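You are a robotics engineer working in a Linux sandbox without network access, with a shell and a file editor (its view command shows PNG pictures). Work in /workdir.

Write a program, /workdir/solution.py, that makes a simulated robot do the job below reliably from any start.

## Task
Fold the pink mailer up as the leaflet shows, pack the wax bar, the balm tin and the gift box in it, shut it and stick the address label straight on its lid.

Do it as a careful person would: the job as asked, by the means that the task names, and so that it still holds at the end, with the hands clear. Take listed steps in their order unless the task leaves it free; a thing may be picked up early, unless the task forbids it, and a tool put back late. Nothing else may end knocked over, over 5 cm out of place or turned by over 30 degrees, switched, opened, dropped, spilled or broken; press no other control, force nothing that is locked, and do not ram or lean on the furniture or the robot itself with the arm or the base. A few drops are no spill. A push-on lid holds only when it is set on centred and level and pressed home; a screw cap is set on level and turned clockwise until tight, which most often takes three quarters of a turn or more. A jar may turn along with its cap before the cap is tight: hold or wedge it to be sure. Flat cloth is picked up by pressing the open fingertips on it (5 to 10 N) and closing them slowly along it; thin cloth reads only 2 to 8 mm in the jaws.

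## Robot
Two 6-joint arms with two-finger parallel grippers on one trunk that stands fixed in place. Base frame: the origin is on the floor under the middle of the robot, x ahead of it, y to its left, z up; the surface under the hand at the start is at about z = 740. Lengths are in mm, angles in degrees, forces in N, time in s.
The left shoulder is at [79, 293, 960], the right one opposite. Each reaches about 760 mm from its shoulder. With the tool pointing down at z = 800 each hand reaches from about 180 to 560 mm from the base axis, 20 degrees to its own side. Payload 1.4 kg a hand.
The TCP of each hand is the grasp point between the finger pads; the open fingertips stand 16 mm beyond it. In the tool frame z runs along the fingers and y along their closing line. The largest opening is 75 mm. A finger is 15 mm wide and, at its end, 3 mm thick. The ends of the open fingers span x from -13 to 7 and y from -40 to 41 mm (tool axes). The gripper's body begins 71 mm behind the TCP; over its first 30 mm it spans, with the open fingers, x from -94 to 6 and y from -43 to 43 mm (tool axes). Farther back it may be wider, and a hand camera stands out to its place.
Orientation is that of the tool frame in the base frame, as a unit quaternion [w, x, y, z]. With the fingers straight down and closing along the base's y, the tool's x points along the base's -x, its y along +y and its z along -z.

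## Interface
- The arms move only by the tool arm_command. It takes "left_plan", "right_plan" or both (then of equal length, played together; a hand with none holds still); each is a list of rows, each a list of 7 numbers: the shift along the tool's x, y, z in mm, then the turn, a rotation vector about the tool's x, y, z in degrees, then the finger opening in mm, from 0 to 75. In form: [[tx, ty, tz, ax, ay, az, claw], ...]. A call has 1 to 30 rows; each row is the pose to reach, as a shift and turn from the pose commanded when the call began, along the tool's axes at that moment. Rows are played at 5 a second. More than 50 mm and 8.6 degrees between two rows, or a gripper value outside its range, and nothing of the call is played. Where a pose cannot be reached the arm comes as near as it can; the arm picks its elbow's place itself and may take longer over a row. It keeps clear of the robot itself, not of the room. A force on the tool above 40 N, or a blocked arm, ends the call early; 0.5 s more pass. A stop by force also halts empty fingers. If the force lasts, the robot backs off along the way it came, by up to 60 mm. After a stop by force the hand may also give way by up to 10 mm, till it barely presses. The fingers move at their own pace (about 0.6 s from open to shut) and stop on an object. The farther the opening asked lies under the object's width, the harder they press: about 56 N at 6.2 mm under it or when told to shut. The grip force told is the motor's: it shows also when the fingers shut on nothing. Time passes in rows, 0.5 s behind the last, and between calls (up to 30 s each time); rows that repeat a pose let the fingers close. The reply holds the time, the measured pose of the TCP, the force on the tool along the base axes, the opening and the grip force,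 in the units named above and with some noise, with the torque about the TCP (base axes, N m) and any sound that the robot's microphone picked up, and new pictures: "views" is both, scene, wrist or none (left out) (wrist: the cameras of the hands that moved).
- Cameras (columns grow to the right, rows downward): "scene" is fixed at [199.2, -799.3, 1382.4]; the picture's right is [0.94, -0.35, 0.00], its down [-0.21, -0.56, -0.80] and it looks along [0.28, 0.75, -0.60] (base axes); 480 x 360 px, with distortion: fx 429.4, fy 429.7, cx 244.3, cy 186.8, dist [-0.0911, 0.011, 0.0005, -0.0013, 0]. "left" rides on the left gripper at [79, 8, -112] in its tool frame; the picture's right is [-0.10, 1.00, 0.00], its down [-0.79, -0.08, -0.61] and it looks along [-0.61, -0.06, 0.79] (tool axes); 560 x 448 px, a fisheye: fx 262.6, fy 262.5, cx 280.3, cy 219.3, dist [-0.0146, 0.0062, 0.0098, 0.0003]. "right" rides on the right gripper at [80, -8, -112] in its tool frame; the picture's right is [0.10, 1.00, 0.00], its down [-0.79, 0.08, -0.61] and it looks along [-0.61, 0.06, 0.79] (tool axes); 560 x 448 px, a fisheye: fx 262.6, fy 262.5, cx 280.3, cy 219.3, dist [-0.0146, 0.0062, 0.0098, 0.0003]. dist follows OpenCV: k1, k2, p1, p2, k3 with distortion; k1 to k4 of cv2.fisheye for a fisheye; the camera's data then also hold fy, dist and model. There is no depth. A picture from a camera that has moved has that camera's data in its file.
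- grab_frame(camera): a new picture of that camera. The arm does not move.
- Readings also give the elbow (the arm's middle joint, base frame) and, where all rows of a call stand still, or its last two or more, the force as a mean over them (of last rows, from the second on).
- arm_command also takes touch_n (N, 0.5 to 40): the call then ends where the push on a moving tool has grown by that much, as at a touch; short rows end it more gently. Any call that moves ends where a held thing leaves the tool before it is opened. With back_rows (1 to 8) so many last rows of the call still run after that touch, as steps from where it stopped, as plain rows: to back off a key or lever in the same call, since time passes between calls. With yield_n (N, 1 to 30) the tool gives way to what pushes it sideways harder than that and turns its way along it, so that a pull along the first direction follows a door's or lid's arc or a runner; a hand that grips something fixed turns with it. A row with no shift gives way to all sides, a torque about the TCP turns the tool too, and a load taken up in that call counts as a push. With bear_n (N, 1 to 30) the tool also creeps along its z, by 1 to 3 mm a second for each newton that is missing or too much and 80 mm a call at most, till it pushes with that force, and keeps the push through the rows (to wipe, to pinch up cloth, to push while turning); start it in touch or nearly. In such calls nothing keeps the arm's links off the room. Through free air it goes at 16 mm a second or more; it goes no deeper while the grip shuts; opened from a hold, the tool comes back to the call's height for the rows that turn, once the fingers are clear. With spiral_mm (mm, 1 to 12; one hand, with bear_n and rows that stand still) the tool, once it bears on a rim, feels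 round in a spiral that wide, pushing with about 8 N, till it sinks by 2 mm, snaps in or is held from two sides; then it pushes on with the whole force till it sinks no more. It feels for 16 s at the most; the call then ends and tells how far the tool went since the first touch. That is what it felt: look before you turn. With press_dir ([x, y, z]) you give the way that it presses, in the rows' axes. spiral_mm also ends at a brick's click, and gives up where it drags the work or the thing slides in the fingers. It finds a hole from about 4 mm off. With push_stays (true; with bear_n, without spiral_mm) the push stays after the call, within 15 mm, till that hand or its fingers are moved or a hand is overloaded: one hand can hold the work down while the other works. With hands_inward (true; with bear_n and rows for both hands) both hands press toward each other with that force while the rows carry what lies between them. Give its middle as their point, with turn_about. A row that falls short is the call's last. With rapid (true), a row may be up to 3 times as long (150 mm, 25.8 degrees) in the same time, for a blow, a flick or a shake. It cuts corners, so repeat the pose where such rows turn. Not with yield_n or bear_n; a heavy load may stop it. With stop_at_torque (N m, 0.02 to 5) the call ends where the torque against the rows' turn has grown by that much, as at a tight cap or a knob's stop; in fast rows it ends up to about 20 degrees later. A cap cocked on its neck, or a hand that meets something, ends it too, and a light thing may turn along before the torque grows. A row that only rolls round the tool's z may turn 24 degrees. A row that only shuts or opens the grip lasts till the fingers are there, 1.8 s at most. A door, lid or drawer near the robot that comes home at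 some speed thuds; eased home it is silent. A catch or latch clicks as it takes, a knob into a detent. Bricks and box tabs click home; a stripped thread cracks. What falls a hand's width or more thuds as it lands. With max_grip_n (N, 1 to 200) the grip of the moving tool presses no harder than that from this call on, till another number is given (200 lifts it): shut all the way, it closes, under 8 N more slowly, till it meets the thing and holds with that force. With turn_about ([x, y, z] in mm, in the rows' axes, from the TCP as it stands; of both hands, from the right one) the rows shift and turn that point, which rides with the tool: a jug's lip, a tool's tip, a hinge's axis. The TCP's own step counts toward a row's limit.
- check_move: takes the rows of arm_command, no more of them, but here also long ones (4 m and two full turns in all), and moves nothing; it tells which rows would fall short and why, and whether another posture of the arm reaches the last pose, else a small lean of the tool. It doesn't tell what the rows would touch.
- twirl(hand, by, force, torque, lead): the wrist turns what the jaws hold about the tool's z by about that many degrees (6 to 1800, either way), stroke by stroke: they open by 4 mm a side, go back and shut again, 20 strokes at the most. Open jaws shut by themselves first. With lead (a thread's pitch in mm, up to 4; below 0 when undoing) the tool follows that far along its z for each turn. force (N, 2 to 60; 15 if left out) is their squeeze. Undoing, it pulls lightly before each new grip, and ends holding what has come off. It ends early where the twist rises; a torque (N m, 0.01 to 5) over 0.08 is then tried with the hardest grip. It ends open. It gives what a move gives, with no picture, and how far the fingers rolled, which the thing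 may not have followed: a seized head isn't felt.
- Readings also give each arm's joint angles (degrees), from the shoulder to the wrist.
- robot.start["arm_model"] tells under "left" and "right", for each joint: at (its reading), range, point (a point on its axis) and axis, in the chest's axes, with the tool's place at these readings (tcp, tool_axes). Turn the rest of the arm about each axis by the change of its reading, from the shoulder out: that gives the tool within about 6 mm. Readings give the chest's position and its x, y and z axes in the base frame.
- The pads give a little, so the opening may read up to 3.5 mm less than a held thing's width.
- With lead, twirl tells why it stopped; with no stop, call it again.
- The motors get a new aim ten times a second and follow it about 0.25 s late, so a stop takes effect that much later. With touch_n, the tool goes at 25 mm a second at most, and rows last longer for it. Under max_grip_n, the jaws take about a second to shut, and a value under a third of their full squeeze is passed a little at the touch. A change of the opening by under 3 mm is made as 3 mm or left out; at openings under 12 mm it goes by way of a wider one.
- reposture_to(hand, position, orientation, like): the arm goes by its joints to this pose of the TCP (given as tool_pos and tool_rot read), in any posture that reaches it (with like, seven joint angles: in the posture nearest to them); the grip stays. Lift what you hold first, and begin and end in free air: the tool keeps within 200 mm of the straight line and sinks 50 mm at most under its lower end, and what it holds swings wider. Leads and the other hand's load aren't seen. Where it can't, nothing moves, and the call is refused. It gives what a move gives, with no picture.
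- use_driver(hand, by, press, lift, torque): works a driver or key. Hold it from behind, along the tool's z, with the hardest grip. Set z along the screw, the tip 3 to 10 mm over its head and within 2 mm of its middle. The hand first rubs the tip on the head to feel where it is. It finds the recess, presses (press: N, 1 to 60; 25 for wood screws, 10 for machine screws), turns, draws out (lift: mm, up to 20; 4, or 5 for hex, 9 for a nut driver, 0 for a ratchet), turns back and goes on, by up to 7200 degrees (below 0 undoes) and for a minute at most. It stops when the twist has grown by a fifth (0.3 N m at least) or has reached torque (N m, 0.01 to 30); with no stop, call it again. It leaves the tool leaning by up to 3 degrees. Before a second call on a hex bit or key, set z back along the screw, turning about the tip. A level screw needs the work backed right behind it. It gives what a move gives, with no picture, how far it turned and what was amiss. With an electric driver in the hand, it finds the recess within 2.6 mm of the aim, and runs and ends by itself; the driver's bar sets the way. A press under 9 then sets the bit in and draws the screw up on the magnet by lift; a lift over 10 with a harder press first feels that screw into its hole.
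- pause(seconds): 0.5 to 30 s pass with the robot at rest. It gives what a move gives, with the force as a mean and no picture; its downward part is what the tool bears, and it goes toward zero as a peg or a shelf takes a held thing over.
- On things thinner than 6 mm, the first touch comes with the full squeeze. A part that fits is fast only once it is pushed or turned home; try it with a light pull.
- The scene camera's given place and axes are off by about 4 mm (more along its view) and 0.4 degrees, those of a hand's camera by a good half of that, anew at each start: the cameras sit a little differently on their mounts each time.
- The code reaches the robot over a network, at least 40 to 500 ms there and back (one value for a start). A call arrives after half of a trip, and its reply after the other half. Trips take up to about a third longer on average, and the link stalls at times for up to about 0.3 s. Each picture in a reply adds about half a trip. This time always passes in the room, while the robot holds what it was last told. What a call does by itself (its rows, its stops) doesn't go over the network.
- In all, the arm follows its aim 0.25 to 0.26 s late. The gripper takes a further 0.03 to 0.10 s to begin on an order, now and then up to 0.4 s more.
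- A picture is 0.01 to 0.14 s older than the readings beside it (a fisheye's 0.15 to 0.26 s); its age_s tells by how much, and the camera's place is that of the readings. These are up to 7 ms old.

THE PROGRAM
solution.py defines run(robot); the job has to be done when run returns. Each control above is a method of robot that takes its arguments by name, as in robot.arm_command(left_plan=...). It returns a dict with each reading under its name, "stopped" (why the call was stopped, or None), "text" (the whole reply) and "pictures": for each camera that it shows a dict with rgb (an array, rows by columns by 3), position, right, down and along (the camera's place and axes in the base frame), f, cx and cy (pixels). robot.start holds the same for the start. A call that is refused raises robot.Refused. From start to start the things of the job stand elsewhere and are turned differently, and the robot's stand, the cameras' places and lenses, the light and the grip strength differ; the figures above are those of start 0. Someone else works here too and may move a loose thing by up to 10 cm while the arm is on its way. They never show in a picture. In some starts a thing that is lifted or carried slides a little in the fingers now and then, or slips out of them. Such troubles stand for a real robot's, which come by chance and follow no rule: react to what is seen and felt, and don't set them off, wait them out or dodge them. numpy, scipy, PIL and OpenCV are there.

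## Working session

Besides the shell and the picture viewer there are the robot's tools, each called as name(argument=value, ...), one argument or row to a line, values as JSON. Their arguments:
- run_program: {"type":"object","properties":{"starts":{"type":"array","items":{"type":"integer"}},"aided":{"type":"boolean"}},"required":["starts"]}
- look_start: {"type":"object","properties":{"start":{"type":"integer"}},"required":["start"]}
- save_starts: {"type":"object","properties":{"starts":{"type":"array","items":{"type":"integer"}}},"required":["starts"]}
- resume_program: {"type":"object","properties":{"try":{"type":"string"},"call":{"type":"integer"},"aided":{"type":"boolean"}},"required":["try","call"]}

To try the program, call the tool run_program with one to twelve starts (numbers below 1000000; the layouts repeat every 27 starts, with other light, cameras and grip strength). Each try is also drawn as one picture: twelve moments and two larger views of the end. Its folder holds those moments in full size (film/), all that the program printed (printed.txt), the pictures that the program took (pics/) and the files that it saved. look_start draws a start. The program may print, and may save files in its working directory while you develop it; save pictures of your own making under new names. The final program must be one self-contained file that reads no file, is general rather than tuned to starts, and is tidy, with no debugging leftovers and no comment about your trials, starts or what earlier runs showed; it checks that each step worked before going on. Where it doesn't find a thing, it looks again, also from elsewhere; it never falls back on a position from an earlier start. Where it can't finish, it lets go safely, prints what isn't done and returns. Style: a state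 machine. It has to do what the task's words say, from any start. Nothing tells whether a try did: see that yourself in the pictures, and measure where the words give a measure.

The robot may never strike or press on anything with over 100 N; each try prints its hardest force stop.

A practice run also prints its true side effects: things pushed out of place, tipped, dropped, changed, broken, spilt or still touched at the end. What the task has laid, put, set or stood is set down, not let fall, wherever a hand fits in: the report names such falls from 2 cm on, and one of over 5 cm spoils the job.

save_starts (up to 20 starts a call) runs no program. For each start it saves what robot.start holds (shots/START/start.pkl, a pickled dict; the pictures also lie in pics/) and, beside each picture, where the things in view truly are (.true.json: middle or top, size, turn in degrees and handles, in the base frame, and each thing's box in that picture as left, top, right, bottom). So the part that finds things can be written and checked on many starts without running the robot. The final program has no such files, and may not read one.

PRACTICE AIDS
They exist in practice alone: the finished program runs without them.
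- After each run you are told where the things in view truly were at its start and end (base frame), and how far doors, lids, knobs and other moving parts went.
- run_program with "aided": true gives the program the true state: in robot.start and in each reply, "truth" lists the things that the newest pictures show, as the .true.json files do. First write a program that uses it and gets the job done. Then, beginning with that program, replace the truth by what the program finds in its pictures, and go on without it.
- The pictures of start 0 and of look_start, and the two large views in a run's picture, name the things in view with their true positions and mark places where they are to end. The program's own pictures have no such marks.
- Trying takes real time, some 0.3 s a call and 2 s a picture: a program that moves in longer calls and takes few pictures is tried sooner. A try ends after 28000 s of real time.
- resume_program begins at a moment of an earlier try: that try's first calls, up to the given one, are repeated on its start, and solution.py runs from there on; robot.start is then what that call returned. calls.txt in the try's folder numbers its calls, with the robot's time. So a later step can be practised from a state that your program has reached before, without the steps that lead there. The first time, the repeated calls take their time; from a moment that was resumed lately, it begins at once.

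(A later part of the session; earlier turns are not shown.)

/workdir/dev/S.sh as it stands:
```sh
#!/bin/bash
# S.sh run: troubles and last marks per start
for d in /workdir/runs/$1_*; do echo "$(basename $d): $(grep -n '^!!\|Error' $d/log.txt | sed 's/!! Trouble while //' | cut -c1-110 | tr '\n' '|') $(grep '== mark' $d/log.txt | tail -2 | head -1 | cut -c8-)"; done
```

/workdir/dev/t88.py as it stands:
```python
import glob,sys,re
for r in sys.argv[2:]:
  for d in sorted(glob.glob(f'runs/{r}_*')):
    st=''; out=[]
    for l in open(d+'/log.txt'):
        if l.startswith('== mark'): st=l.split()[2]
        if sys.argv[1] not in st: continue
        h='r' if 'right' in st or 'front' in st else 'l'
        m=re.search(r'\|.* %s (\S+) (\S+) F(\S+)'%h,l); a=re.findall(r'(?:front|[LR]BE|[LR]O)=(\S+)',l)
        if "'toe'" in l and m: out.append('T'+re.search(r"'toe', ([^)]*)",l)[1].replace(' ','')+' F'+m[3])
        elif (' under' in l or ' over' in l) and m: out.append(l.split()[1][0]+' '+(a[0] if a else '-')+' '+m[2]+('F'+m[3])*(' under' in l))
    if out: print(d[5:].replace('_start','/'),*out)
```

run_program(
  starts=[21,24,103,133,30,201,206,213,222,231],
  aided=true,
)

```text
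start 21: the program ran to its end; ended at 422 s after 189 calls; force stops 0; side effects: none; picture: runs/130_start21/film.png
truly, at the start (base frame, mm): pink mailer middle [406.0, -129.0, 741.0], turned -68.0 degrees; wax bar middle [484.0, 183.0, 753.0], turned -118.0 degrees; pink mailer inside top [410.0, -127.0, 743.0], turned -68.0 degrees; balm tin middle [405.0, 221.0, 753.0], turned -107.0 degrees; gift box middle [563.0, 145.0, 753.0], turned -111.0 degrees; address label middle [448.0, -442.0, 815.0], turned -113.0 degrees; pink mailer front wall middle [324.0, -162.0, 741.0], turned to 0.0 degrees (shut 90.0, open 0.0); pink mailer left front ear middle [281.0, -56.0, 741.0], turned to -0.0 degrees (shut 90.0, open 0.0); pink mailer left outer wall middle [358.0, -12.0, 741.0], turned to -0.0 degrees (shut 90.0, open 0.0); pink mailer left wall top middle [344.0, 21.0, 741.0], turned to 0.0 degrees (shut 90.0, open 0.0); pink mailer right front ear middle [369.0, -268.0, 741.0], turned to -0.0 degrees (shut 90.0, open 0.0); pink mailer left inner wall middle [331.0, 54.0, 741.0], turned to 0.0 degrees (shut 90.0, open 0.0); pink mailer back wall middle [488.0, -95.0, 741.0], turned to -0.0 degrees (shut 90.0, open 0.0); pink mailer left back ear middle [443.0, 11.0, 741.0], turned to 0.0 degrees (shut 90.0, open 0.0); pink mailer right outer wall middle [454.0, -245.0, 741.0], turned to -0.0 degrees (shut 90.0, open 0.0); pink mailer right wall top middle [468.0, -278.0, 741.0], turned to 0.0 degrees (shut 90.0, open 0.0)
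truly, at the end (base frame, mm): pink mailer middle [412.0, -121.0, 742.0], turned -85.0 degrees; wax bar middle [484.0, 183.0, 753.0], turned -118.0 degrees; pink mailer inside top [416.0, -120.0, 743.0], turned -85.0 degrees; balm tin middle [405.0, 221.0, 753.0], turned -107.0 degrees; gift box middle [563.0, 145.0, 753.0], turned -111.0 degrees; address label middle [448.0, -442.0, 815.0], turned -113.0 degrees; pink mailer right back ear middle [508.0, -210.0, 765.0], turned to 72.5 degrees (shut 90.0, open 0.0); pink mailer right front ear middle [377.0, -216.0, 779.0], turned to 84.6 degrees (shut 90.0, open 0.0); pink mailer right outer wall middle [423.0, -246.0, 742.0], turned to 0.0 degrees (shut 90.0, open 0.0); pink mailer back wall middle [501.0, -113.0, 741.0], turned to -0.0 degrees (shut 90.0, open 0.0); pink mailer right wall top middle [426.0, -282.0, 742.0], turned to 0.1 degrees (shut 90.0, open 0.0); pink mailer front wall middle [345.0, -127.0, 772.0], turned to 70.2 degrees (shut 90.0, open 0.0); pink mailer left back ear middle [491.0, -9.0, 762.0], turned to 55.8 degrees (shut 90.0, open 0.0); pink mailer right lid wing middle [598.0, -211.0, 742.0], turned to 0.0 degrees (shut 90.0, open 0.0); pink mailer right inner wall middle [430.0, -317.0, 742.0], turned to -0.0 degrees (shut 90.0, open 0.0); pink mailer lid middle [588.0, -105.0, 742.0], turned to 0.0 degrees (shut 90.0, open 0.0)
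truly, parts that move: pink mailer front wall turns from 90 (shut) to 0 (open) degrees: 0 at the start, 0 to 149.1 on the way, 70.2 at the end; pink mailer left front ear turns from 90 (shut) to 0 (open) degrees: -0 at the start, -35.8 to 147.9 on the way, 86.3 at the end; pink mailer left outer wall turns from 90 (shut) to 0 (open) degrees: -0 at the start, -0 to -0 on the way, 0 at the end; pink mailer left wall top turns from 90 (shut) to 0 (open) degrees: 0 at the start, 0 to 0.1 on the way, 0.1 at the end; pink mailer right front ear turns from 90 (shut) to 0 (open) degrees: -0 at the start, -35.8 to 145.2 on the way, 84.6 at the end; pink mailer left inner wall turns from 90 (shut) to 0 (open) degrees: 0 at the start, 0 to 0 on the way, -0 at the end; pink mailer back wall turns from 90 (shut) to 0 (open) degrees: -0 at the start, -0 to -0 on the way, -0 at the end; pink mailer left back ear turns from 90 (shut) to 0 (open) degrees: 0 at the start, 0 to 104.6 on the way, 55.8 at the end

start 24: the program ran to its end; ended at 1251 s after 521 calls; force stops 0; side effects: none; picture: runs/130_start24/film.png
truly, at the start (base frame, mm): pink mailer middle [388.0, -10.0, 741.0], turned -97.0 degrees; wax bar middle [473.0, 311.0, 753.0], turned -97.0 degrees; pink mailer inside top [392.0, -11.0, 743.0], turned -97.0 degrees; balm tin middle [386.0, 317.0, 753.0], turned -86.0 degrees; gift box middle [561.0, 306.0, 753.0], turned -90.0 degrees; address label middle [449.0, -345.0, 815.0], turned -88.0 degrees; pink mailer left inner wall middle [411.0, 185.0, 741.0], turned to 0.0 degrees (shut 90.0, open 0.0); label feeder middle [487.0, -344.0, 777.0], turned -88.0 degrees; pink mailer left front ear middle [314.0, 114.0, 741.0], turned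 to -0.0 degrees (shut 90.0, open 0.0); pink mailer left wall top middle [407.0, 150.0, 741.0], turned to 0.0 degrees (shut 90.0, open 0.0); pink mailer left outer wall middle [403.0, 115.0, 741.0], turned to -0.0 degrees (shut 90.0, open 0.0); order tray middle [473.0, 311.0, 744.0], turned -94.0 degrees; pink mailer left back ear middle [488.0, 94.0, 741.0], turned to 0.0 degrees (shut 90.0, open 0.0); orange t-shirt middle [611.0, -569.0, 770.0], its own corners (two of the hem, then the upper outer ends) [[623.0, -601.0, 749.0], [630.0, -575.0, 741.0], [698.0, -511.0, 741.0], [512.0, -596.0, 742.0]], the middle of its top edge [595.0, -525.0, 742.0], 22% lying open; pink mailer front wall middle [300.0, 0.0, 741.0], turned to 0.0 degrees (shut 90.0, open 0.0); pink mailer right inner wall middle [365.0, -206.0, 741.0], turned to 0.0 degrees (shut 90.0, open 0.0)
truly, at the end (base frame, mm): address label middle [436.0, -31.0, 806.0], turned -91.0 degrees; pink mailer right wall top middle [428.0, -96.0, 807.0], turned to 89.1 degrees (shut 90.0, open 0.0); pink mailer left wall top middle [432.0, 84.0, 807.0], turned to 88.5 degrees (shut 90.0, open 0.0); pink mailer left lid wing middle [433.0, 76.0, 780.0], turned to 89.1 degrees (shut 90.0, open 0.0); pink mailer right lid wing middle [430.0, -88.0, 780.0], turned to 89.1 degrees (shut 90.0, open 0.0); pink mailer left outer wall middle [432.0, 87.0, 774.0], turned to 89.6 degrees (shut 90.0, open 0.0); pink mailer right outer wall middle [428.0, -100.0, 774.0], turned to 89.6 degrees (shut 90.0, open 0.0); pink mailer left inner wall middle [432.0, 80.0, 775.0], turned to 90.8 degrees (shut 90.0, open 0.0); pink mailer right inner wall middle [428.0, -92.0, 775.0], turned to 90.2 degrees (shut 90.0, open 0.0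); pink mailer lid middle [430.0, -6.0, 804.0], turned to 91.4 degrees (shut 90.0, open 0.0); pink mailer front wall middle [373.0, -5.0, 774.0], turned to 89.3 degrees (shut 90.0, open 0.0); label feeder middle [487.0, -344.0, 777.0], turned -88.0 degrees; order tray middle [474.0, 311.0, 744.0], turned -94.0 degrees; black project board middle [545.0, 155.0, 519.0], turned -90.0 degrees; mailer leaflet middle [817.0, -41.0, 873.0], turned -87.0 degrees
truly, parts that move: pink mailer left inner wall turns from 90 (shut) to 0 (open) degrees: 0 at the start, 0 to 109.8 on the way, 90.8 at the end; pink mailer left front ear turns from 90 (shut) to 0 (open) degrees: -0 at the start, -27.9 to 149.3 on the way, 89.5 at the end; pink mailer left wall top turns from 90 (shut) to 0 (open) degrees: 0 at the start, 0 to 98.4 on the way, 88.5 at the end; pink mailer left outer wall turns from 90 (shut) to 0 (open) degrees: -0 at the start, -0 to 94.9 on the way, 89.6 at the end; pink mailer left back ear turns from 90 (shut) to 0 (open) degrees: 0 at the start, 0 to 143.6 on the way, 89.5 at the end; pink mailer front wall turns from 90 (shut) to 0 (open) degrees: 0 at the start, 0 to 147 on the way, 89.3 at the end; pink mailer right inner wall turns from 90 (shut) to 0 (open) degrees: 0 at the start, 0 to 109.3 on the way, 90.2 at the end; pink mailer right front ear turns from 90 (shut) to 0 (open) degrees: -0 at the start, -27.9 to 141.1 on the way, 89.5 at the end

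start 103: the program ran to its end; ended at 1313 s after 553 calls; force stops 0; side effects: none; picture: runs/130_start103/film.png
truly, at the start (base frame, mm): pink mailer middle [362.0, -144.0, 741.0], turned -53.0 degrees; wax bar middle [478.0, 206.0, 753.0], turned -105.0 degrees; pink mailer inside top [365.0, -142.0, 743.0], turned -53.0 degrees; balm tin middle [392.0, 224.0, 753.0], turned -94.0 degrees; gift box middle [564.0, 188.0, 753.0], turned -98.0 degrees; address label middle [474.0, -445.0, 815.0], turned -118.0 degrees; pink mailer right front ear middle [362.0, -289.0, 741.0], turned to -0.0 degrees (shut 90.0, open 0.0); pink mailer front wall middle [291.0, -198.0, 741.0], turned to 0.0 degrees (shut 90.0, open 0.0); pink mailer right outer wall middle [438.0, -244.0, 741.0], turned to -0.0 degrees (shut 90.0, open 0.0); pink mailer right wall top middle [460.0, -273.0, 741.0], turned to 0.0 degrees (shut 90.0, open 0.0); pink mailer right inner wall middle [481.0, -301.0, 741.0], turned to 0.0 degrees (shut 90.0, open 0.0); pink mailer right back ear middle [501.0, -182.0, 741.0], turned to 0.0 degrees (shut 90.0, open 0.0); pink mailer back wall middle [433.0, -90.0, 741.0], turned to -0.0 degrees (shut 90.0, open 0.0); pink mailer left front ear middle [222.0, -106.0, 741.0], turned to -0.0 degrees (shut 90.0, open 0.0); pink mailer left outer wall middle [285.0, -44.0, 741.0], turned to -0.0 degrees (shut 90.0, open 0.0); pink mailer left inner wall middle [242.0, 13.0, 741.0], turned to 0.0 degrees (shut 90.0, open 0.0)
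truly, at the end (base frame, mm): address label middle [427.0, -42.0, 806.0], turned -89.0 degrees; pink mailer left wall top middle [420.0, 70.0, 807.0], turned to 89.3 degrees (shut 90.0, open 0.0); pink mailer right wall top middle [426.0, -110.0, 806.0], turned to 91.2 degrees (shut 90.0, open 0.0); pink mailer left lid wing middle [421.0, 62.0, 780.0], turned to 89.1 degrees (shut 90.0, open 0.0); pink mailer left outer wall middle [419.0, 73.0, 774.0], turned to 89.6 degrees (shut 90.0, open 0.0); pink mailer right lid wing middle [427.0, -102.0, 780.0], turned to 89.1 degrees (shut 90.0, open 0.0); pink mailer right outer wall middle [426.0, -113.0, 774.0], turned to 89.6 degrees (shut 90.0, open 0.0); pink mailer left inner wall middle [420.0, 66.0, 775.0], turned to 90.0 degrees (shut 90.0, open 0.0); pink mailer right inner wall middle [426.0, -106.0, 774.0], turned to 88.2 degrees (shut 90.0, open 0.0); pink mailer lid middle [423.0, -20.0, 804.0], turned to 91.3 degrees (shut 90.0, open 0.0); order tray middle [478.0, 206.0, 744.0], turned -102.0 degrees; pink mailer front wall middle [366.0, -22.0, 774.0], turned to 89.3 degrees (shut 90.0, open 0.0); label feeder middle [508.0, -462.0, 777.0], turned -118.0 degrees; mailer leaflet middle [821.0, -151.0, 873.0], turned -97.0 degrees
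truly, parts that move: pink mailer right front ear turns from 90 (shut) to 0 (open) degrees: -0 at the start, -29.1 to 142.3 on the way, 89.5 at the end; pink mailer front wall turns from 90 (shut) to 0 (open) degrees: 0 at the start, 0 to 147.5 on the way, 89.3 at the end; pink mailer right outer wall turns from 90 (shut) to 0 (open) degrees: -0 at the start, -0 to 96.2 on the way, 89.6 at the end; pink mailer right wall top turns from 90 (shut) to 0 (open) degrees: 0 at the start, 0 to 98.2 on the way, 91.2 at the end; pink mailer right inner wall turns from 90 (shut) to 0 (open) degrees: 0 at the start, 0 to 110.7 on the way, 88.2 at the end; pink mailer right back ear turns from 90 (shut) to 0 (open) degrees: 0 at the start, 0 to 146.2 on the way, 89.5 at the end; pink mailer back wall turns from 90 (shut) to 0 (open) degrees: -0 at the start, -0 to 91.2 on the way, 91.1 at the end; pink mailer left front ear turns from 90 (shut) to 0 (open) degrees: -0 at the start, -29.1 to 150.2 on the way, 89.5 at the end

start 133: the program ran to its end; ended at 302 s after 155 calls; force stops 1, the hardest at 50 N; side effects: none; picture: runs/130_start133/film.png
truly, at the start (base frame, mm): pink mailer middle [416.0, -2.0, 741.0], turned -96.0 degrees; wax bar middle [455.0, 336.0, 753.0], turned -116.0 degrees; pink mailer inside top [420.0, -3.0, 743.0], turned -96.0 degrees; balm tin middle [374.0, 371.0, 753.0], turned -105.0 degrees; gift box middle [536.0, 301.0, 753.0], turned -109.0 degrees; address label middle [476.0, -334.0, 815.0], turned -92.0 degrees; label feeder middle [514.0, -335.0, 777.0], turned -92.0 degrees; pink mailer right inner wall middle [394.0, -198.0, 741.0], turned to 0.0 degrees (shut 90.0, open 0.0); order tray middle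 [455.0, 336.0, 744.0], turned -113.0 degrees; pink mailer right wall top middle [398.0, -163.0, 741.0], turned to 0.0 degrees (shut 90.0, open 0.0); pink mailer right outer wall middle [402.0, -127.0, 741.0], turned to -0.0 degrees (shut 90.0, open 0.0); pink mailer right front ear middle [316.0, -106.0, 741.0], turned to -0.0 degrees (shut 90.0, open 0.0); orange t-shirt middle [611.0, -519.0, 770.0], its own corners (two of the hem, then the upper outer ends) [[623.0, -551.0, 749.0], [629.0, -525.0, 741.0], [698.0, -461.0, 741.0], [512.0, -546.0, 742.0]], the middle of its top edge [595.0, -476.0, 742.0], 22% lying open; pink mailer right back ear middle [490.0, -126.0, 741.0], turned to 0.0 degrees (shut 90.0, open 0.0)
truly, at the end (base frame, mm): pink mailer middle [419.0, -2.0, 742.0], turned -95.0 degrees; wax bar middle [455.0, 336.0, 753.0], turned -116.0 degrees; pink mailer inside top [423.0, -3.0, 743.0], turned -95.0 degrees; balm tin middle [374.0, 371.0, 753.0], turned -105.0 degrees; gift box middle [536.0, 301.0, 753.0], turned -109.0 degrees; address label middle [476.0, -334.0, 815.0], turned -92.0 degrees; pink mailer back wall middle [508.0, -10.0, 742.0], turned to -0.0 degrees (shut 90.0, open 0.0); pink mailer left back ear middle [516.0, 104.0, 742.0], turned to 0.1 degrees (shut 90.0, open 0.0); pink mailer left outer wall middle [430.0, 123.0, 742.0], turned to 0.0 degrees (shut 90.0, open 0.0); pink mailer left wall top middle [433.0, 159.0, 742.0], turned to 0.0 degrees (shut 90.0, open 0.0); pink mailer lid middle [594.0, -18.0, 742.0], turned to 0.0 degrees (shut 90.0, open 0.0); pink mailer left lid wing middle [604.0, 87.0, 742.0], turned to 0.0 degrees (shut 90.0, open 0.0); pink mailer front wall middle [330.0, 5.0, 742.0], turned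 to 0.6 degrees (shut 90.0, open 0.0); pink mailer left front ear middle [342.0, 120.0, 742.0], turned to 0.0 degrees (shut 90.0, open 0.0); pink mailer left inner wall middle [436.0, 194.0, 742.0], turned to -0.0 degrees (shut 90.0, open 0.0); pink mailer right back ear middle [496.0, -125.0, 742.0], turned to 0.0 degrees (shut 90.0, open 0.0)
truly, parts that move: pink mailer right inner wall turns from 90 (shut) to 0 (open) degrees: 0 at the start, 0 to 0 on the way, -0 at the end; pink mailer right wall top turns from 90 (shut) to 0 (open) degrees: 0 at the start, 0 to 0 on the way, -0 at the end; pink mailer right outer wall turns from 90 (shut) to 0 (open) degrees: -0 at the start, -0 to 0.1 on the way, 0 at the end; pink mailer right front ear turns from 90 (shut) to 0 (open) degrees: -0 at the start, -0 to -0 on the way, 0 at the end; pink mailer right back ear turns from 90 (shut) to 0 (open) degrees: 0 at the start, 0 to 0 on the way, 0 at the end; pink mailer front wall turns from 90 (shut) to 0 (open) degrees: 0 at the start, 0 to 0.6 on the way, 0.6 at the end; pink mailer back wall turns from 90 (shut) to 0 (open) degrees: -0 at the start, -0 to -0 on the way, -0 at the end; pink mailer right lid wing turns from 90 (shut) to 0 (open) degrees: 0 at the start, 0 to 0 on the way, 0 at the end

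start 30: the program ran to its end; ended at 1418 s after 574 calls; force stops 0; side effects: none; picture: runs/130_start30/film.png
truly, at the start (base frame, mm): pink mailer middle [412.0, -94.0, 741.0], turned -110.0 degrees; wax bar middle [451.0, 249.0, 753.0], turned -87.0 degrees; pink mailer inside top [416.0, -95.0, 743.0], turned -110.0 degrees; balm tin middle [363.0, 240.0, 753.0], turned -76.0 degrees; gift box middle [538.0, 258.0, 753.0], turned -80.0 degrees; address label middle [419.0, -426.0, 815.0], turned -83.0 degrees; pink mailer right front ear middle [290.0, -172.0, 741.0], turned to -0.0 degrees (shut 90.0, open 0.0); pink mailer front wall middle [328.0, -64.0, 741.0], turned to 0.0 degrees (shut 90.0, open 0.0); pink mailer right outer wall middle [369.0, -212.0, 741.0], turned to -0.0 degrees (shut 90.0, open 0.0); pink mailer right wall top middle [357.0, -246.0, 741.0], turned to 0.0 degrees (shut 90.0, open 0.0); pink mailer right inner wall middle [345.0, -279.0, 741.0], turned to 0.0 degrees (shut 90.0, open 0.0); pink mailer right back ear middle [455.0, -232.0, 741.0], turned to 0.0 degrees (shut 90.0, open 0.0); pink mailer left front ear middle [368.0, 44.0, 741.0], turned to -0.0 degrees (shut 90.0, open 0.0); pink mailer back wall middle [496.0, -124.0, 741.0], turned to -0.0 degrees (shut 90.0, open 0.0); pink mailer left outer wall middle [454.0, 25.0, 741.0], turned to -0.0 degrees (shut 90.0, open 0.0); pink mailer left wall top middle [467.0, 59.0, 741.0], turned to 0.0 degrees (shut 90.0, open 0.0)
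truly, at the end (base frame, mm): address label middle [422.0, -45.0, 806.0], turned -92.0 degrees; pink mailer left wall top middle [421.0, 69.0, 807.0], turned to 89.6 degrees (shut 90.0, open 0.0); pink mailer right wall top middle [417.0, -112.0, 806.0], turned to 91.0 degrees (shut 90.0, open 0.0); pink mailer left lid wing middle [422.0, 61.0, 780.0], turned to 89.1 degrees (shut 90.0, open 0.0); pink mailer left outer wall middle [421.0, 72.0, 774.0], turned to 89.6 degrees (shut 90.0, open 0.0); pink mailer right outer wall middle [417.0, -115.0, 774.0], turned to 89.6 degrees (shut 90.0, open 0.0); pink mailer right lid wing middle [419.0, -104.0, 780.0], turned to 89.5 degrees (shut 90.0, open 0.0); pink mailer left inner wall middle [421.0, 65.0, 775.0], turned to 89.8 degrees (shut 90.0, open 0.0); pink mailer right inner wall middle [417.0, -108.0, 774.0], turned to 88.4 degrees (shut 90.0, open 0.0); pink mailer lid middle [419.0, -22.0, 804.0], turned to 91.3 degrees (shut 90.0, open 0.0); order tray middle [451.0, 255.0, 744.0], turned -86.0 degrees; pink mailer front wall middle [362.0, -21.0, 774.0], turned to 89.3 degrees (shut 90.0, open 0.0); label feeder middle [457.0, -422.0, 777.0], turned -83.0 degrees
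truly, parts that move: pink mailer right front ear turns from 90 (shut) to 0 (open) degrees: -0 at the start, -27.9 to 142.7 on the way, 89.5 at the end; pink mailer front wall turns from 90 (shut) to 0 (open) degrees: 0 at the start, 0 to 147.1 on the way, 89.3 at the end; pink mailer right outer wall turns from 90 (shut) to 0 (open) degrees: -0 at the start, -0 to 95.3 on the way, 89.6 at the end; pink mailer right wall top turns from 90 (shut) to 0 (open) degrees: 0 at the start, 0 to 98.8 on the way, 91 at the end; pink mailer right inner wall turns from 90 (shut) to 0 (open) degrees: 0 at the start, 0 to 109.5 on the way, 88.4 at the end; pink mailer right back ear turns from 90 (shut) to 0 (open) degrees: 0 at the start, 0 to 142.7 on the way, 89.5 at the end; pink mailer left front ear turns from 90 (shut) to 0 (open) degrees: -0 at the start, -27.9 to 148.1 on the way, 89.5 at the end; pink mailer back wall turns from 90 (shut) to 0 (open) degrees: -0 at the start, -0.1 to 91.2 on the way, 91.1 at the end

start 201: the program ran to its end; ended at 1307 s after 506 calls; force stops 0; side effects: none; picture: runs/130_start201/film.png
truly, at the start (base frame, mm): pink mailer middle [387.0, -116.0, 741.0], turned -66.0 degrees; wax bar middle [465.0, 270.0, 753.0], turned -109.0 degrees; pink mailer inside top [390.0, -114.0, 743.0], turned -66.0 degrees; balm tin middle [381.0, 294.0, 753.0], turned -98.0 degrees; gift box middle [550.0, 246.0, 753.0], turned -102.0 degrees; address label middle [467.0, -447.0, 815.0], turned -81.0 degrees; pink mailer front wall middle [306.0, -153.0, 741.0], turned to 0.0 degrees (shut 90.0, open 0.0); pink mailer left front ear middle [260.0, -47.0, 741.0], turned to -0.0 degrees (shut 90.0, open 0.0); pink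 mailer left outer wall middle [335.0, -1.0, 741.0], turned to -0.0 degrees (shut 90.0, open 0.0); pink mailer left inner wall middle [306.0, 64.0, 741.0], turned to 0.0 degrees (shut 90.0, open 0.0); pink mailer right front ear middle [354.0, -257.0, 741.0], turned to -0.0 degrees (shut 90.0, open 0.0); order tray middle [465.0, 270.0, 744.0], turned -106.0 degrees; pink mailer left wall top middle [320.0, 31.0, 741.0], turned to 0.0 degrees (shut 90.0, open 0.0); pink mailer back wall middle [468.0, -79.0, 741.0], turned to -0.0 degrees (shut 90.0, open 0.0); pink mailer right outer wall middle [439.0, -231.0, 741.0], turned to -0.0 degrees (shut 90.0, open 0.0); pink mailer left back ear middle [419.0, 25.0, 741.0], turned to 0.0 degrees (shut 90.0, open 0.0)
truly, at the end (base frame, mm): address label middle [435.0, -54.0, 806.0], turned -88.0 degrees; pink mailer left wall top middle [429.0, 60.0, 806.0], turned to 90.7 degrees (shut 90.0, open 0.0); pink mailer right wall top middle [434.0, -121.0, 807.0], turned to 89.3 degrees (shut 90.0, open 0.0); pink mailer left lid wing middle [430.0, 52.0, 780.0], turned to 89.1 degrees (shut 90.0, open 0.0); pink mailer left outer wall middle [428.0, 63.0, 774.0], turned to 89.6 degrees (shut 90.0, open 0.0); pink mailer right lid wing middle [435.0, -113.0, 780.0], turned to 89.1 degrees (shut 90.0, open 0.0); pink mailer right outer wall middle [435.0, -124.0, 774.0], turned to 89.6 degrees (shut 90.0, open 0.0); pink mailer left inner wall middle [429.0, 56.0, 774.0], turned to 88.6 degrees (shut 90.0, open 0.0); pink mailer right inner wall middle [434.0, -117.0, 775.0], turned to 90.1 degrees (shut 90.0, open 0.0); pink mailer lid middle [432.0, -31.0, 804.0], turned to 91.4 degrees (shut 90.0, open 0.0); pink mailer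 front wall middle [375.0, -32.0, 774.0], turned to 89.3 degrees (shut 90.0, open 0.0); order tray middle [465.0, 270.0, 744.0], turned -106.0 degrees; label feeder middle [504.0, -441.0, 777.0], turned -81.0 degrees; mailer leaflet middle [806.0, -115.0, 873.0], turned -86.0 degrees
truly, parts that move: pink mailer front wall turns from 90 (shut) to 0 (open) degrees: 0 at the start, 0 to 147.4 on the way, 89.3 at the end; pink mailer left front ear turns from 90 (shut) to 0 (open) degrees: -0 at the start, -29 to 149.1 on the way, 89.5 at the end; pink mailer left outer wall turns from 90 (shut) to 0 (open) degrees: -0 at the start, -0 to 95.6 on the way, 89.6 at the end; pink mailer left inner wall turns from 90 (shut) to 0 (open) degrees: 0 at the start, 0 to 109.7 on the way, 88.6 at the end; pink mailer right front ear turns from 90 (shut) to 0 (open) degrees: -0 at the start, -29 to 144 on the way, 89.5 at the end; pink mailer left wall top turns from 90 (shut) to 0 (open) degrees: 0 at the start, 0 to 98.2 on the way, 90.7 at the end; pink mailer back wall turns from 90 (shut) to 0 (open) degrees: -0 at the start, -0 to 91.2 on the way, 91 at the end; pink mailer right outer wall turns from 90 (shut) to 0 (open) degrees: -0 at the start, -0 to 95.3 on the way, 89.6 at the end

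start 206: the program ran to its end; ended at 926 s after 399 calls; force stops 1, the hardest at 46 N; side effects: none; picture: runs/130_start206/film.png
truly, at the start (base frame, mm): pink mailer middle [418.0, 46.0, 741.0], turned -76.0 degrees; wax bar middle [534.0, 371.0, 753.0], turned -95.0 degrees; pink mailer inside top [421.0, 47.0, 743.0], turned -76.0 degrees; balm tin middle [446.0, 373.0, 753.0], turned -84.0 degrees; gift box middle [622.0, 368.0, 753.0], turned -88.0 degrees; address label middle [515.0, -244.0, 815.0], turned -120.0 degrees; pink mailer front wall middle [331.0, 25.0, 741.0], turned to 0.0 degrees (shut 90.0, open 0.0); pink mailer right front ear middle [359.0, -87.0, 741.0], turned to -0.0 degrees (shut 90.0, open 0.0); pink mailer left front ear middle [305.0, 137.0, 741.0], turned to -0.0 degrees (shut 90.0, open 0.0); pink mailer right outer wall middle [447.0, -77.0, 741.0], turned to -0.0 degrees (shut 90.0, open 0.0); pink mailer left outer wall middle [388.0, 168.0, 741.0], turned to -0.0 degrees (shut 90.0, open 0.0); pink mailer right wall top middle [456.0, -112.0, 741.0], turned to 0.0 degrees (shut 90.0, open 0.0); pink mailer left wall top middle [380.0, 203.0, 741.0], turned to 0.0 degrees (shut 90.0, open 0.0); pink mailer right inner wall middle [464.0, -146.0, 741.0], turned to 0.0 degrees (shut 90.0, open 0.0); pink mailer back wall middle [504.0, 67.0, 741.0], turned to -0.0 degrees (shut 90.0, open 0.0); pink mailer left inner wall middle [371.0, 237.0, 741.0], turned to 0.0 degrees (shut 90.0, open 0.0)
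truly, at the end (base frame, mm): pink mailer middle [416.0, 29.0, 741.0], turned -89.0 degrees; wax bar middle [534.0, 371.0, 753.0], turned -95.0 degrees; pink mailer inside top [420.0, 29.0, 743.0], turned -89.0 degrees; balm tin middle [446.0, 373.0, 753.0], turned -84.0 degrees; gift box middle [622.0, 368.0, 753.0], turned -88.0 degrees; address label middle [515.0, -244.0, 815.0], turned -120.0 degrees; order tray middle [534.0, 371.0, 744.0], turned -92.0 degrees; pink mailer right lid wing middle [500.0, -76.0, 856.0], turned to 0.1 degrees (shut 90.0, open 0.0); pink mailer right wall top middle [418.0, -61.0, 807.0], turned to 88.8 degrees (shut 90.0, open 0.0); pink mailer right outer wall middle [418.0, -65.0, 774.0], turned to 89.6 degrees (shut 90.0, open 0.0); pink mailer right inner wall middle [418.0, -58.0, 775.0], turned to 90.5 degrees (shut 90.0, open 0.0); pink mailer lid middle [498.0, 30.0, 856.0], turned to -25.5 degrees (shut 90.0, open 0.0); pink mailer left lid wing middle [496.0, 136.0, 856.0], turned to 0.4 degrees (shut 90.0, open 0.0); pink mailer tuck flap middle [535.0, 31.0, 931.0], turned to 0.0 degrees (shut 90.0, open 0.0); pink mailer front wall middle [359.0, 28.0, 774.0], turned to 89.2 degrees (shut 90.0, open 0.0); pink mailer back wall middle [473.0, 30.0, 774.0], turned to 89.1 degrees (shut 90.0, open 0.0)
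truly, parts that move: pink mailer front wall turns from 90 (shut) to 0 (open) degrees: 0 at the start, 0 to 148.1 on the way, 89.2 at the end; pink mailer right front ear turns from 90 (shut) to 0 (open) degrees: -0 at the start, -32 to 142.3 on the way, 89.5 at the end; pink mailer left front ear turns from 90 (shut) to 0 (open) degrees: -0 at the start, -32 to 148.3 on the way, 89.5 at the end; pink mailer right outer wall turns from 90 (shut) to 0 (open) degrees: -0 at the start, -0 to 95.4 on the way, 89.6 at the end; pink mailer left outer wall turns from 90 (shut) to 0 (open) degrees: -0 at the start, -0 to 95.1 on the way, 89.6 at the end; pink mailer right wall top turns from 90 (shut) to 0 (open) degrees: 0 at the start, 0 to 98.4 on the way, 88.8 at the end; pink mailer left wall top turns from 90 (shut) to 0 (open) degrees: 0 at the start, 0 to 99.2 on the way, 90.3 at the end; pink mailer right inner wall turns from 90 (shut) to 0 (open) degrees: 0 at the start, 0 to 110.3 on the way, 90.5 at the end

start 213: the program ran to its end; ended at 1235 s after 526 calls; force stops 0; side effects: none; picture: runs/130_start213/film.png
truly, at the start (base frame, mm): pink mailer middle [388.0, -10.0, 741.0], turned -97.0 degrees; wax bar middle [474.0, 311.0, 753.0], turned -97.0 degrees; pink mailer inside top [392.0, -11.0, 743.0], turned -97.0 degrees; balm tin middle [386.0, 317.0, 753.0], turned -86.0 degrees; gift box middle [561.0, 306.0, 753.0], turned -90.0 degrees; address label middle [449.0, -345.0, 815.0], turned -88.0 degrees; pink mailer right front ear middle [288.0, -115.0, 741.0], turned to -0.0 degrees (shut 90.0, open 0.0); pink mailer left inner wall middle [411.0, 185.0, 741.0], turned to 0.0 degrees (shut 90.0, open 0.0);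 pink mailer front wall middle [300.0, 0.0, 741.0], turned to 0.0 degrees (shut 90.0, open 0.0); pink mailer left wall top middle [407.0, 150.0, 741.0], turned to 0.0 degrees (shut 90.0, open 0.0); pink mailer left front ear middle [314.0, 114.0, 741.0], turned to -0.0 degrees (shut 90.0, open 0.0); pink mailer right outer wall middle [373.0, -136.0, 741.0], turned to -0.0 degrees (shut 90.0, open 0.0); pink mailer left outer wall middle [403.0, 115.0, 741.0], turned to -0.0 degrees (shut 90.0, open 0.0); pink mailer right wall top middle [369.0, -171.0, 741.0], turned to 0.0 degrees (shut 90.0, open 0.0); order tray middle [474.0, 311.0, 744.0], turned -94.0 degrees; pink mailer right inner wall middle [365.0, -206.0, 741.0], turned to 0.0 degrees (shut 90.0, open 0.0)
truly, at the end (base frame, mm): address label middle [420.0, -33.0, 806.0], turned -90.0 degrees; pink mailer left wall top middle [418.0, 80.0, 807.0], turned to 89.5 degrees (shut 90.0, open 0.0); pink mailer right wall top middle [420.0, -100.0, 807.0], turned to 88.8 degrees (shut 90.0, open 0.0); pink mailer left lid wing middle [419.0, 72.0, 780.0], turned to 89.3 degrees (shut 90.0, open 0.0); pink mailer left outer wall middle [418.0, 84.0, 774.0], turned to 89.6 degrees (shut 90.0, open 0.0); pink mailer right lid wing middle [421.0, -92.0, 780.0], turned to 89.1 degrees (shut 90.0, open 0.0); pink mailer right outer wall middle [420.0, -104.0, 774.0], turned to 89.6 degrees (shut 90.0, open 0.0); pink mailer left inner wall middle [418.0, 76.0, 775.0], turned to 89.9 degrees (shut 90.0, open 0.0); pink mailer right inner wall middle [420.0, -96.0, 775.0], turned to 90.5 degrees (shut 90.0, open 0.0); pink mailer lid middle [419.0, -10.0, 804.0], turned to 91.3 degrees (shut 90.0, open 0.0);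 pink mailer front wall middle [362.0, -11.0, 774.0], turned to 89.3 degrees (shut 90.0, open 0.0); label feeder middle [487.0, -344.0, 777.0], turned -88.0 degrees; order tray middle [474.0, 311.0, 744.0], turned -94.0 degrees
truly, parts that move: pink mailer right front ear turns from 90 (shut) to 0 (open) degrees: -0 at the start, -27.9 to 142.8 on the way, 89.5 at the end; pink mailer left inner wall turns from 90 (shut) to 0 (open) degrees: 0 at the start, 0 to 109.4 on the way, 89.9 at the end; pink mailer front wall turns from 90 (shut) to 0 (open) degrees: 0 at the start, 0 to 147 on the way, 89.3 at the end; pink mailer left wall top turns from 90 (shut) to 0 (open) degrees: 0 at the start, 0 to 98.2 on the way, 89.5 at the end; pink mailer left front ear turns from 90 (shut) to 0 (open) degrees: -0 at the start, -27.9 to 150.3 on the way, 89.5 at the end; pink mailer right outer wall turns from 90 (shut) to 0 (open) degrees: -0 at the start, -0 to 95.6 on the way, 89.6 at the end; pink mailer left outer wall turns from 90 (shut) to 0 (open) degrees: -0 at the start, -0 to 95.9 on the way, 89.6 at the end; pink mailer right wall top turns from 90 (shut) to 0 (open) degrees: 0 at the start, 0 to 98.2 on the way, 88.8 at the end

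start 222: the program ran to its end; ended at 1269 s after 525 calls; force stops 0; side effects: none; picture: runs/130_start222/film.png
truly, at the start (base frame, mm): pink mailer middle [373.0, -148.0, 741.0], turned -65.0 degrees; wax bar middle [467.0, 194.0, 753.0], turned -86.0 degrees; pink mailer inside top [377.0, -147.0, 743.0], turned -65.0 degrees; balm tin middle [379.0, 183.0, 753.0], turned -75.0 degrees; gift box middle [554.0, 205.0, 753.0], turned -79.0 degrees; address label middle [425.0, -460.0, 815.0], turned -108.0 degrees; pink mailer front wall middle [293.0, -186.0, 741.0], turned to 0.0 degrees (shut 90.0, open 0.0); pink mailer right front ear middle [342.0, -290.0, 741.0], turned to -0.0 degrees (shut 90.0, open 0.0); pink mailer right outer wall middle [426.0, -263.0, 741.0], turned to -0.0 degrees (shut 90.0, open 0.0); pink mailer back wall middle [454.0, -111.0, 741.0], turned to -0.0 degrees (shut 90.0, open 0.0); pink mailer right wall top middle [441.0, -295.0, 741.0], turned to 0.0 degrees (shut 90.0, open 0.0); pink mailer left front ear middle [245.0, -81.0, 741.0], turned to -0.0 degrees (shut 90.0, open 0.0); pink mailer left outer wall middle [320.0, -34.0, 741.0], turned to -0.0 degrees (shut 90.0, open 0.0); pink mailer right back ear middle [501.0, -216.0, 741.0], turned to 0.0 degrees (shut 90.0, open 0.0); pink mailer right inner wall middle [456.0, -327.0, 741.0], turned to 0.0 degrees (shut 90.0, open 0.0); pink mailer left back ear middle [404.0, -7.0, 741.0], turned to 0.0 degrees (shut 90.0, open 0.0)
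truly, at the end (base frame, mm): address label middle [427.0, -40.0, 806.0], turned -89.0 degrees; pink mailer right wall top middle [422.0, -105.0, 807.0], turned to 90.3 degrees (shut 90.0, open 0.0); pink mailer left wall top middle [420.0, 75.0, 807.0], turned to 90.1 degrees (shut 90.0, open 0.0); pink mailer right lid wing middle [423.0, -98.0, 780.0], turned to 89.1 degrees (shut 90.0, open 0.0); pink mailer right outer wall middle [422.0, -109.0, 774.0], turned to 89.6 degrees (shut 90.0, open 0.0); pink mailer left lid wing middle [422.0, 67.0, 780.0], turned to 89.1 degrees (shut 90.0, open 0.0); pink mailer left outer wall middle [420.0, 78.0, 774.0], turned to 89.6 degrees (shut 90.0, open 0.0); pink mailer right inner wall middle [422.0, -102.0, 774.0], turned to 89.1 degrees (shut 90.0, open 0.0); pink mailer left inner wall middle [420.0, 71.0, 775.0], turned to 89.2 degrees (shut 90.0, open 0.0); pink mailer lid middle [422.0, -15.0, 804.0], turned to 91.3 degrees (shut 90.0, open 0.0); order tray middle [467.0, 194.0, 744.0], turned -83.0 degrees; pink mailer front wall middle [364.0, -16.0, 774.0], turned to 89.3 degrees (shut 90.0, open 0.0); label feeder middle [462.0, -471.0, 777.0], turned -108.0 degrees
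truly, parts that move: pink mailer front wall turns from 90 (shut) to 0 (open) degrees: 0 at the start, 0 to 146.2 on the way, 89.3 at the end; pink mailer right front ear turns from 90 (shut) to 0 (open) degrees: -0 at the start, -26.6 to 140.1 on the way, 89.5 at the end; pink mailer right outer wall turns from 90 (shut) to 0 (open) degrees: -0 at the start, -0 to 94.9 on the way, 89.6 at the end; pink mailer back wall turns from 90 (shut) to 0 (open) degrees: -0 at the start, -0.1 to 91.2 on the way, 91.1 at the end; pink mailer right wall top turns from 90 (shut) to 0 (open) degrees: 0 at the start, 0 to 98 on the way, 90.3 at the end; pink mailer left front ear turns from 90 (shut) to 0 (open) degrees: -0 at the start, -26.6 to 150.1 on the way, 89.5 at the end; pink mailer left outer wall turns from 90 (shut) to 0 (open) degrees: -0 at the start, -0 to 95 on the way, 89.6 at the end; pink mailer right back ear turns from 90 (shut) to 0 (open) degrees: 0 at the start, 0 to 139.5 on the way, 89.5 at the end

start 231: the program ran to its end; ended at 1381 s after 520 calls; force stops 0; side effects: none; picture: runs/130_start231/film.png
truly, at the start (base frame, mm): pink mailer middle [399.0, -10.0, 741.0], turned -103.0 degrees; wax bar middle [441.0, 357.0, 753.0], turned -76.0 degrees; pink mailer inside top [403.0, -10.0, 743.0], turned -103.0 degrees; balm tin middle [357.0, 331.0, 753.0], turned -65.0 degrees; gift box middle [525.0, 384.0, 753.0], turned -69.0 degrees; address label middle [439.0, -307.0, 815.0], turned -110.0 degrees; label feeder middle [475.0, -320.0, 777.0], turned -110.0 degrees; pink mailer right inner wall middle [356.0, -202.0, 741.0], turned to 0.0 degrees (shut 90.0, open 0.0); pink mailer right wall top middle [363.0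, -167.0, 741.0], turned to 0.0 degrees (shut 90.0, open 0.0); pink mailer right outer wall middle [371.0, -132.0, 741.0], turned to -0.0 degrees (shut 90.0, open 0.0); pink mailer right front ear middle [288.0, -102.0, 741.0], turned to -0.0 degrees (shut 90.0, open 0.0); pink mailer right back ear middle [459.0, -141.0, 741.0], turned to 0.0 degrees (shut 90.0, open 0.0); order tray middle [441.0, 357.0, 744.0], turned -73.0 degrees; orange t-shirt middle [611.0, -519.0, 770.0], its own corners (two of the hem, then the upper outer ends) [[623.0, -551.0, 749.0], [629.0, -525.0, 741.0], [698.0, -461.0, 741.0], [512.0, -546.0, 742.0]], the middle of its top edge [595.0, -476.0, 742.0], 22% lying open; pink mailer right lid wing middle [548.0, -152.0, 741.0], turned to 0.0 degrees (shut 90.0, open 0.0)
truly, at the end (base frame, mm): address label middle [420.0, -41.0, 806.0], turned -90.0 degrees; pink mailer left wall top middle [418.0, 75.0, 807.0], turned to 89.7 degrees (shut 90.0, open 0.0); pink mailer right wall top middle [417.0, -105.0, 807.0], turned to 89.8 degrees (shut 90.0, open 0.0); pink mailer left lid wing middle [420.0, 67.0, 780.0], turned to 89.2 degrees (shut 90.0, open 0.0); pink mailer left outer wall middle [418.0, 78.0, 774.0], turned to 89.6 degrees (shut 90.0, open 0.0); pink mailer right outer wall middle [417.0, -109.0, 774.0], turned to 89.6 degrees (shut 90.0, open 0.0); pink mailer right lid wing middle [419.0, -98.0, 780.0], turned to 89.1 degrees (shut 90.0, open 0.0); pink mailer left inner wall middle [418.0, 71.0, 775.0], turned to 89.7 degrees (shut 90.0, open 0.0); pink mailer right inner wall middle [417.0, -102.0, 775.0], turned to 89.6 degrees (shut 90.0, open 0.0); pink mailer lid middle [418.0, -15.0, 804.0], turned to 91.3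 degrees (shut 90.0, open 0.0); label feeder middle [475.0, -320.0, 777.0], turned -110.0 degrees; pink mailer front wall middle [361.0, -15.0, 774.0], turned to 89.3 degrees (shut 90.0, open 0.0); order tray middle [441.0, 357.0, 744.0], turned -73.0 degrees; orange t-shirt middle [611.0, -519.0, 770.0], its own corners (two of the hem, then the upper outer ends) [[623.0, -551.0, 749.0], [629.0, -525.0, 741.0], [698.0, -461.0, 741.0], [512.0, -546.0, 742.0]], the middle of its top edge [595.0, -476.0, 742.0], 22% lying open
truly, parts that move: pink mailer right inner wall turns from 90 (shut) to 0 (open) degrees: 0 at the start, 0 to 98.3 on the way, 89.6 at the end; pink mailer right wall top turns from 90 (shut) to 0 (open) degrees: 0 at the start, 0 to 98.4 on the way, 89.8 at the end; pink mailer right outer wall turns from 90 (shut) to 0 (open) degrees: -0 at the start, -0 to 95.6 on the way, 89.6 at the end; pink mailer right front ear turns from 90 (shut) to 0 (open) degrees: -0 at the start, -28.3 to 141.8 on the way, 89.5 at the end; pink mailer right back ear turns from 90 (shut) to 0 (open) degrees: 0 at the start, 0 to 143 on the way, 89.5 at the end; pink mailer right lid wing turns from 90 (shut) to 0 (open) degrees: 0 at the start, -1.5 to 150.2 on the way, 89.1 at the end; pink mailer front wall turns from 90 (shut) to 0 (open) degrees: 0 at the start, 0 to 147.3 on the way, 89.3 at the end; pink mailer back wall turns from 90 (shut) to 0 (open) degrees: -0 at the start, -0 to 91.2 on the way, 91.1 at the end
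```

```bash
cd /workdir && r=$(ls runs | tail -1 | cut -c1-3); dev/S.sh $r; python3 dev/t88.py front $r
```

```text
130_start103:   None 553 t 1312.5
130_start133: 26:raising the front wall: the front stands at 0 degrees.|40:raising the front wall: the front has slipped off the finger.|60:raising the front wall: the front stands at -0 degrees.|61:!! Not done: raising the front wall, and the steps after it.|  None 155 t 301.9
130_start201:   None 506 t 1305.9
130_start206: 131:packing: the wax bar has gone.|139:packing: the wax bar has gone.|147:packing: the wax bar has gone.|148:!! Not done: packing, and the steps after it.|  None 399 t 925.4
130_start21: 53:folding the left ears: the arm was stopped: stopped in row 3 (left hand): the arm was blocked; the commande|56:folding the left ears: the arm was stopped: stopped in row 22 (left hand): the arm was blocked; the command|65:folding the left ears: the arm was stopped: stopped in row 3 (left hand): the arm was blocked; the commande|66:!! Not done: folding the left ears, and the steps after it.|  None 189 t 422.2
130_start213:   None 526 t 1234.4
130_start222:   None 525 t 1268.5
130_start231:   None 520 t 1379.6
130_start24:   None 521 t 1250.2
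130_start30: 23:raising the front wall: the arm was stopped: out of reach.|  None 574 t 1417.6
130/103 T0.4,1.6,1.0 F(-9,0,0) u 12.2 (1,-2,1)F(-9,0,-1) o 68.3 (-3,0,-1)
130/133 T0.2,9.5,0.0 F(0,1,4) u - (-3,-9,-3)F(-11,-3,6) o - (29,7,24) T0.3,8.9,0.1 F(-1,0,5) u - (51,4,41)F(0,1,-2) T0.5,9.3,-0.1 F(-1,1,5) u 0.4 (-4,-7,-4)F(-13,-2,3) o - (30,7,27)
130/201 T1.0,1.6,-0.1 F(-10,0,-1) u 9.7 (-2,-1,1)F(-8,1,-2) o 70.9 (1,0,3)
130/206 T0.7,1.5,-0.3 F(-9,1,-1) u 11.0 (1,-4,-1)F(-8,0,-1) o 73.7 (3,-2,3)
130/21 T1.0,2.8,-0.9 F(-8,1,1) u 13.5 (0,1,2)F(-8,1,-4) o 78.5 (7,0,5)
130/213 T-0.2,-0.8,0.1 F(-7,1,-1) u 7.0 (1,-5,-1)F(-12,-4,6) o 66.3 (0,-4,-1)
130/222 T-1.3,-3.8,2.4 F(-8,-2,0) u 7.7 (-1,-3,0)F(-10,-1,2) o 66.9 (1,0,3)
130/231 T0.2,-0.2,-0.1 F(-9,1,0) u 13.9 (6,-3,0)F(-7,1,-2) o 66.6 (0,-2,0)
130/24 T0.2,-0.4,0.2 F(-10,-2,-1) u 7.1 (1,-4,-1)F(-11,0,3) o 65.9 (0,-3,0)
130/30 T0.1,1.0,0.3 F(-9,1,0) u 11.9 (1,-2,1)F(-9,-1,-3) o 68.7 (0,-1,1)
```

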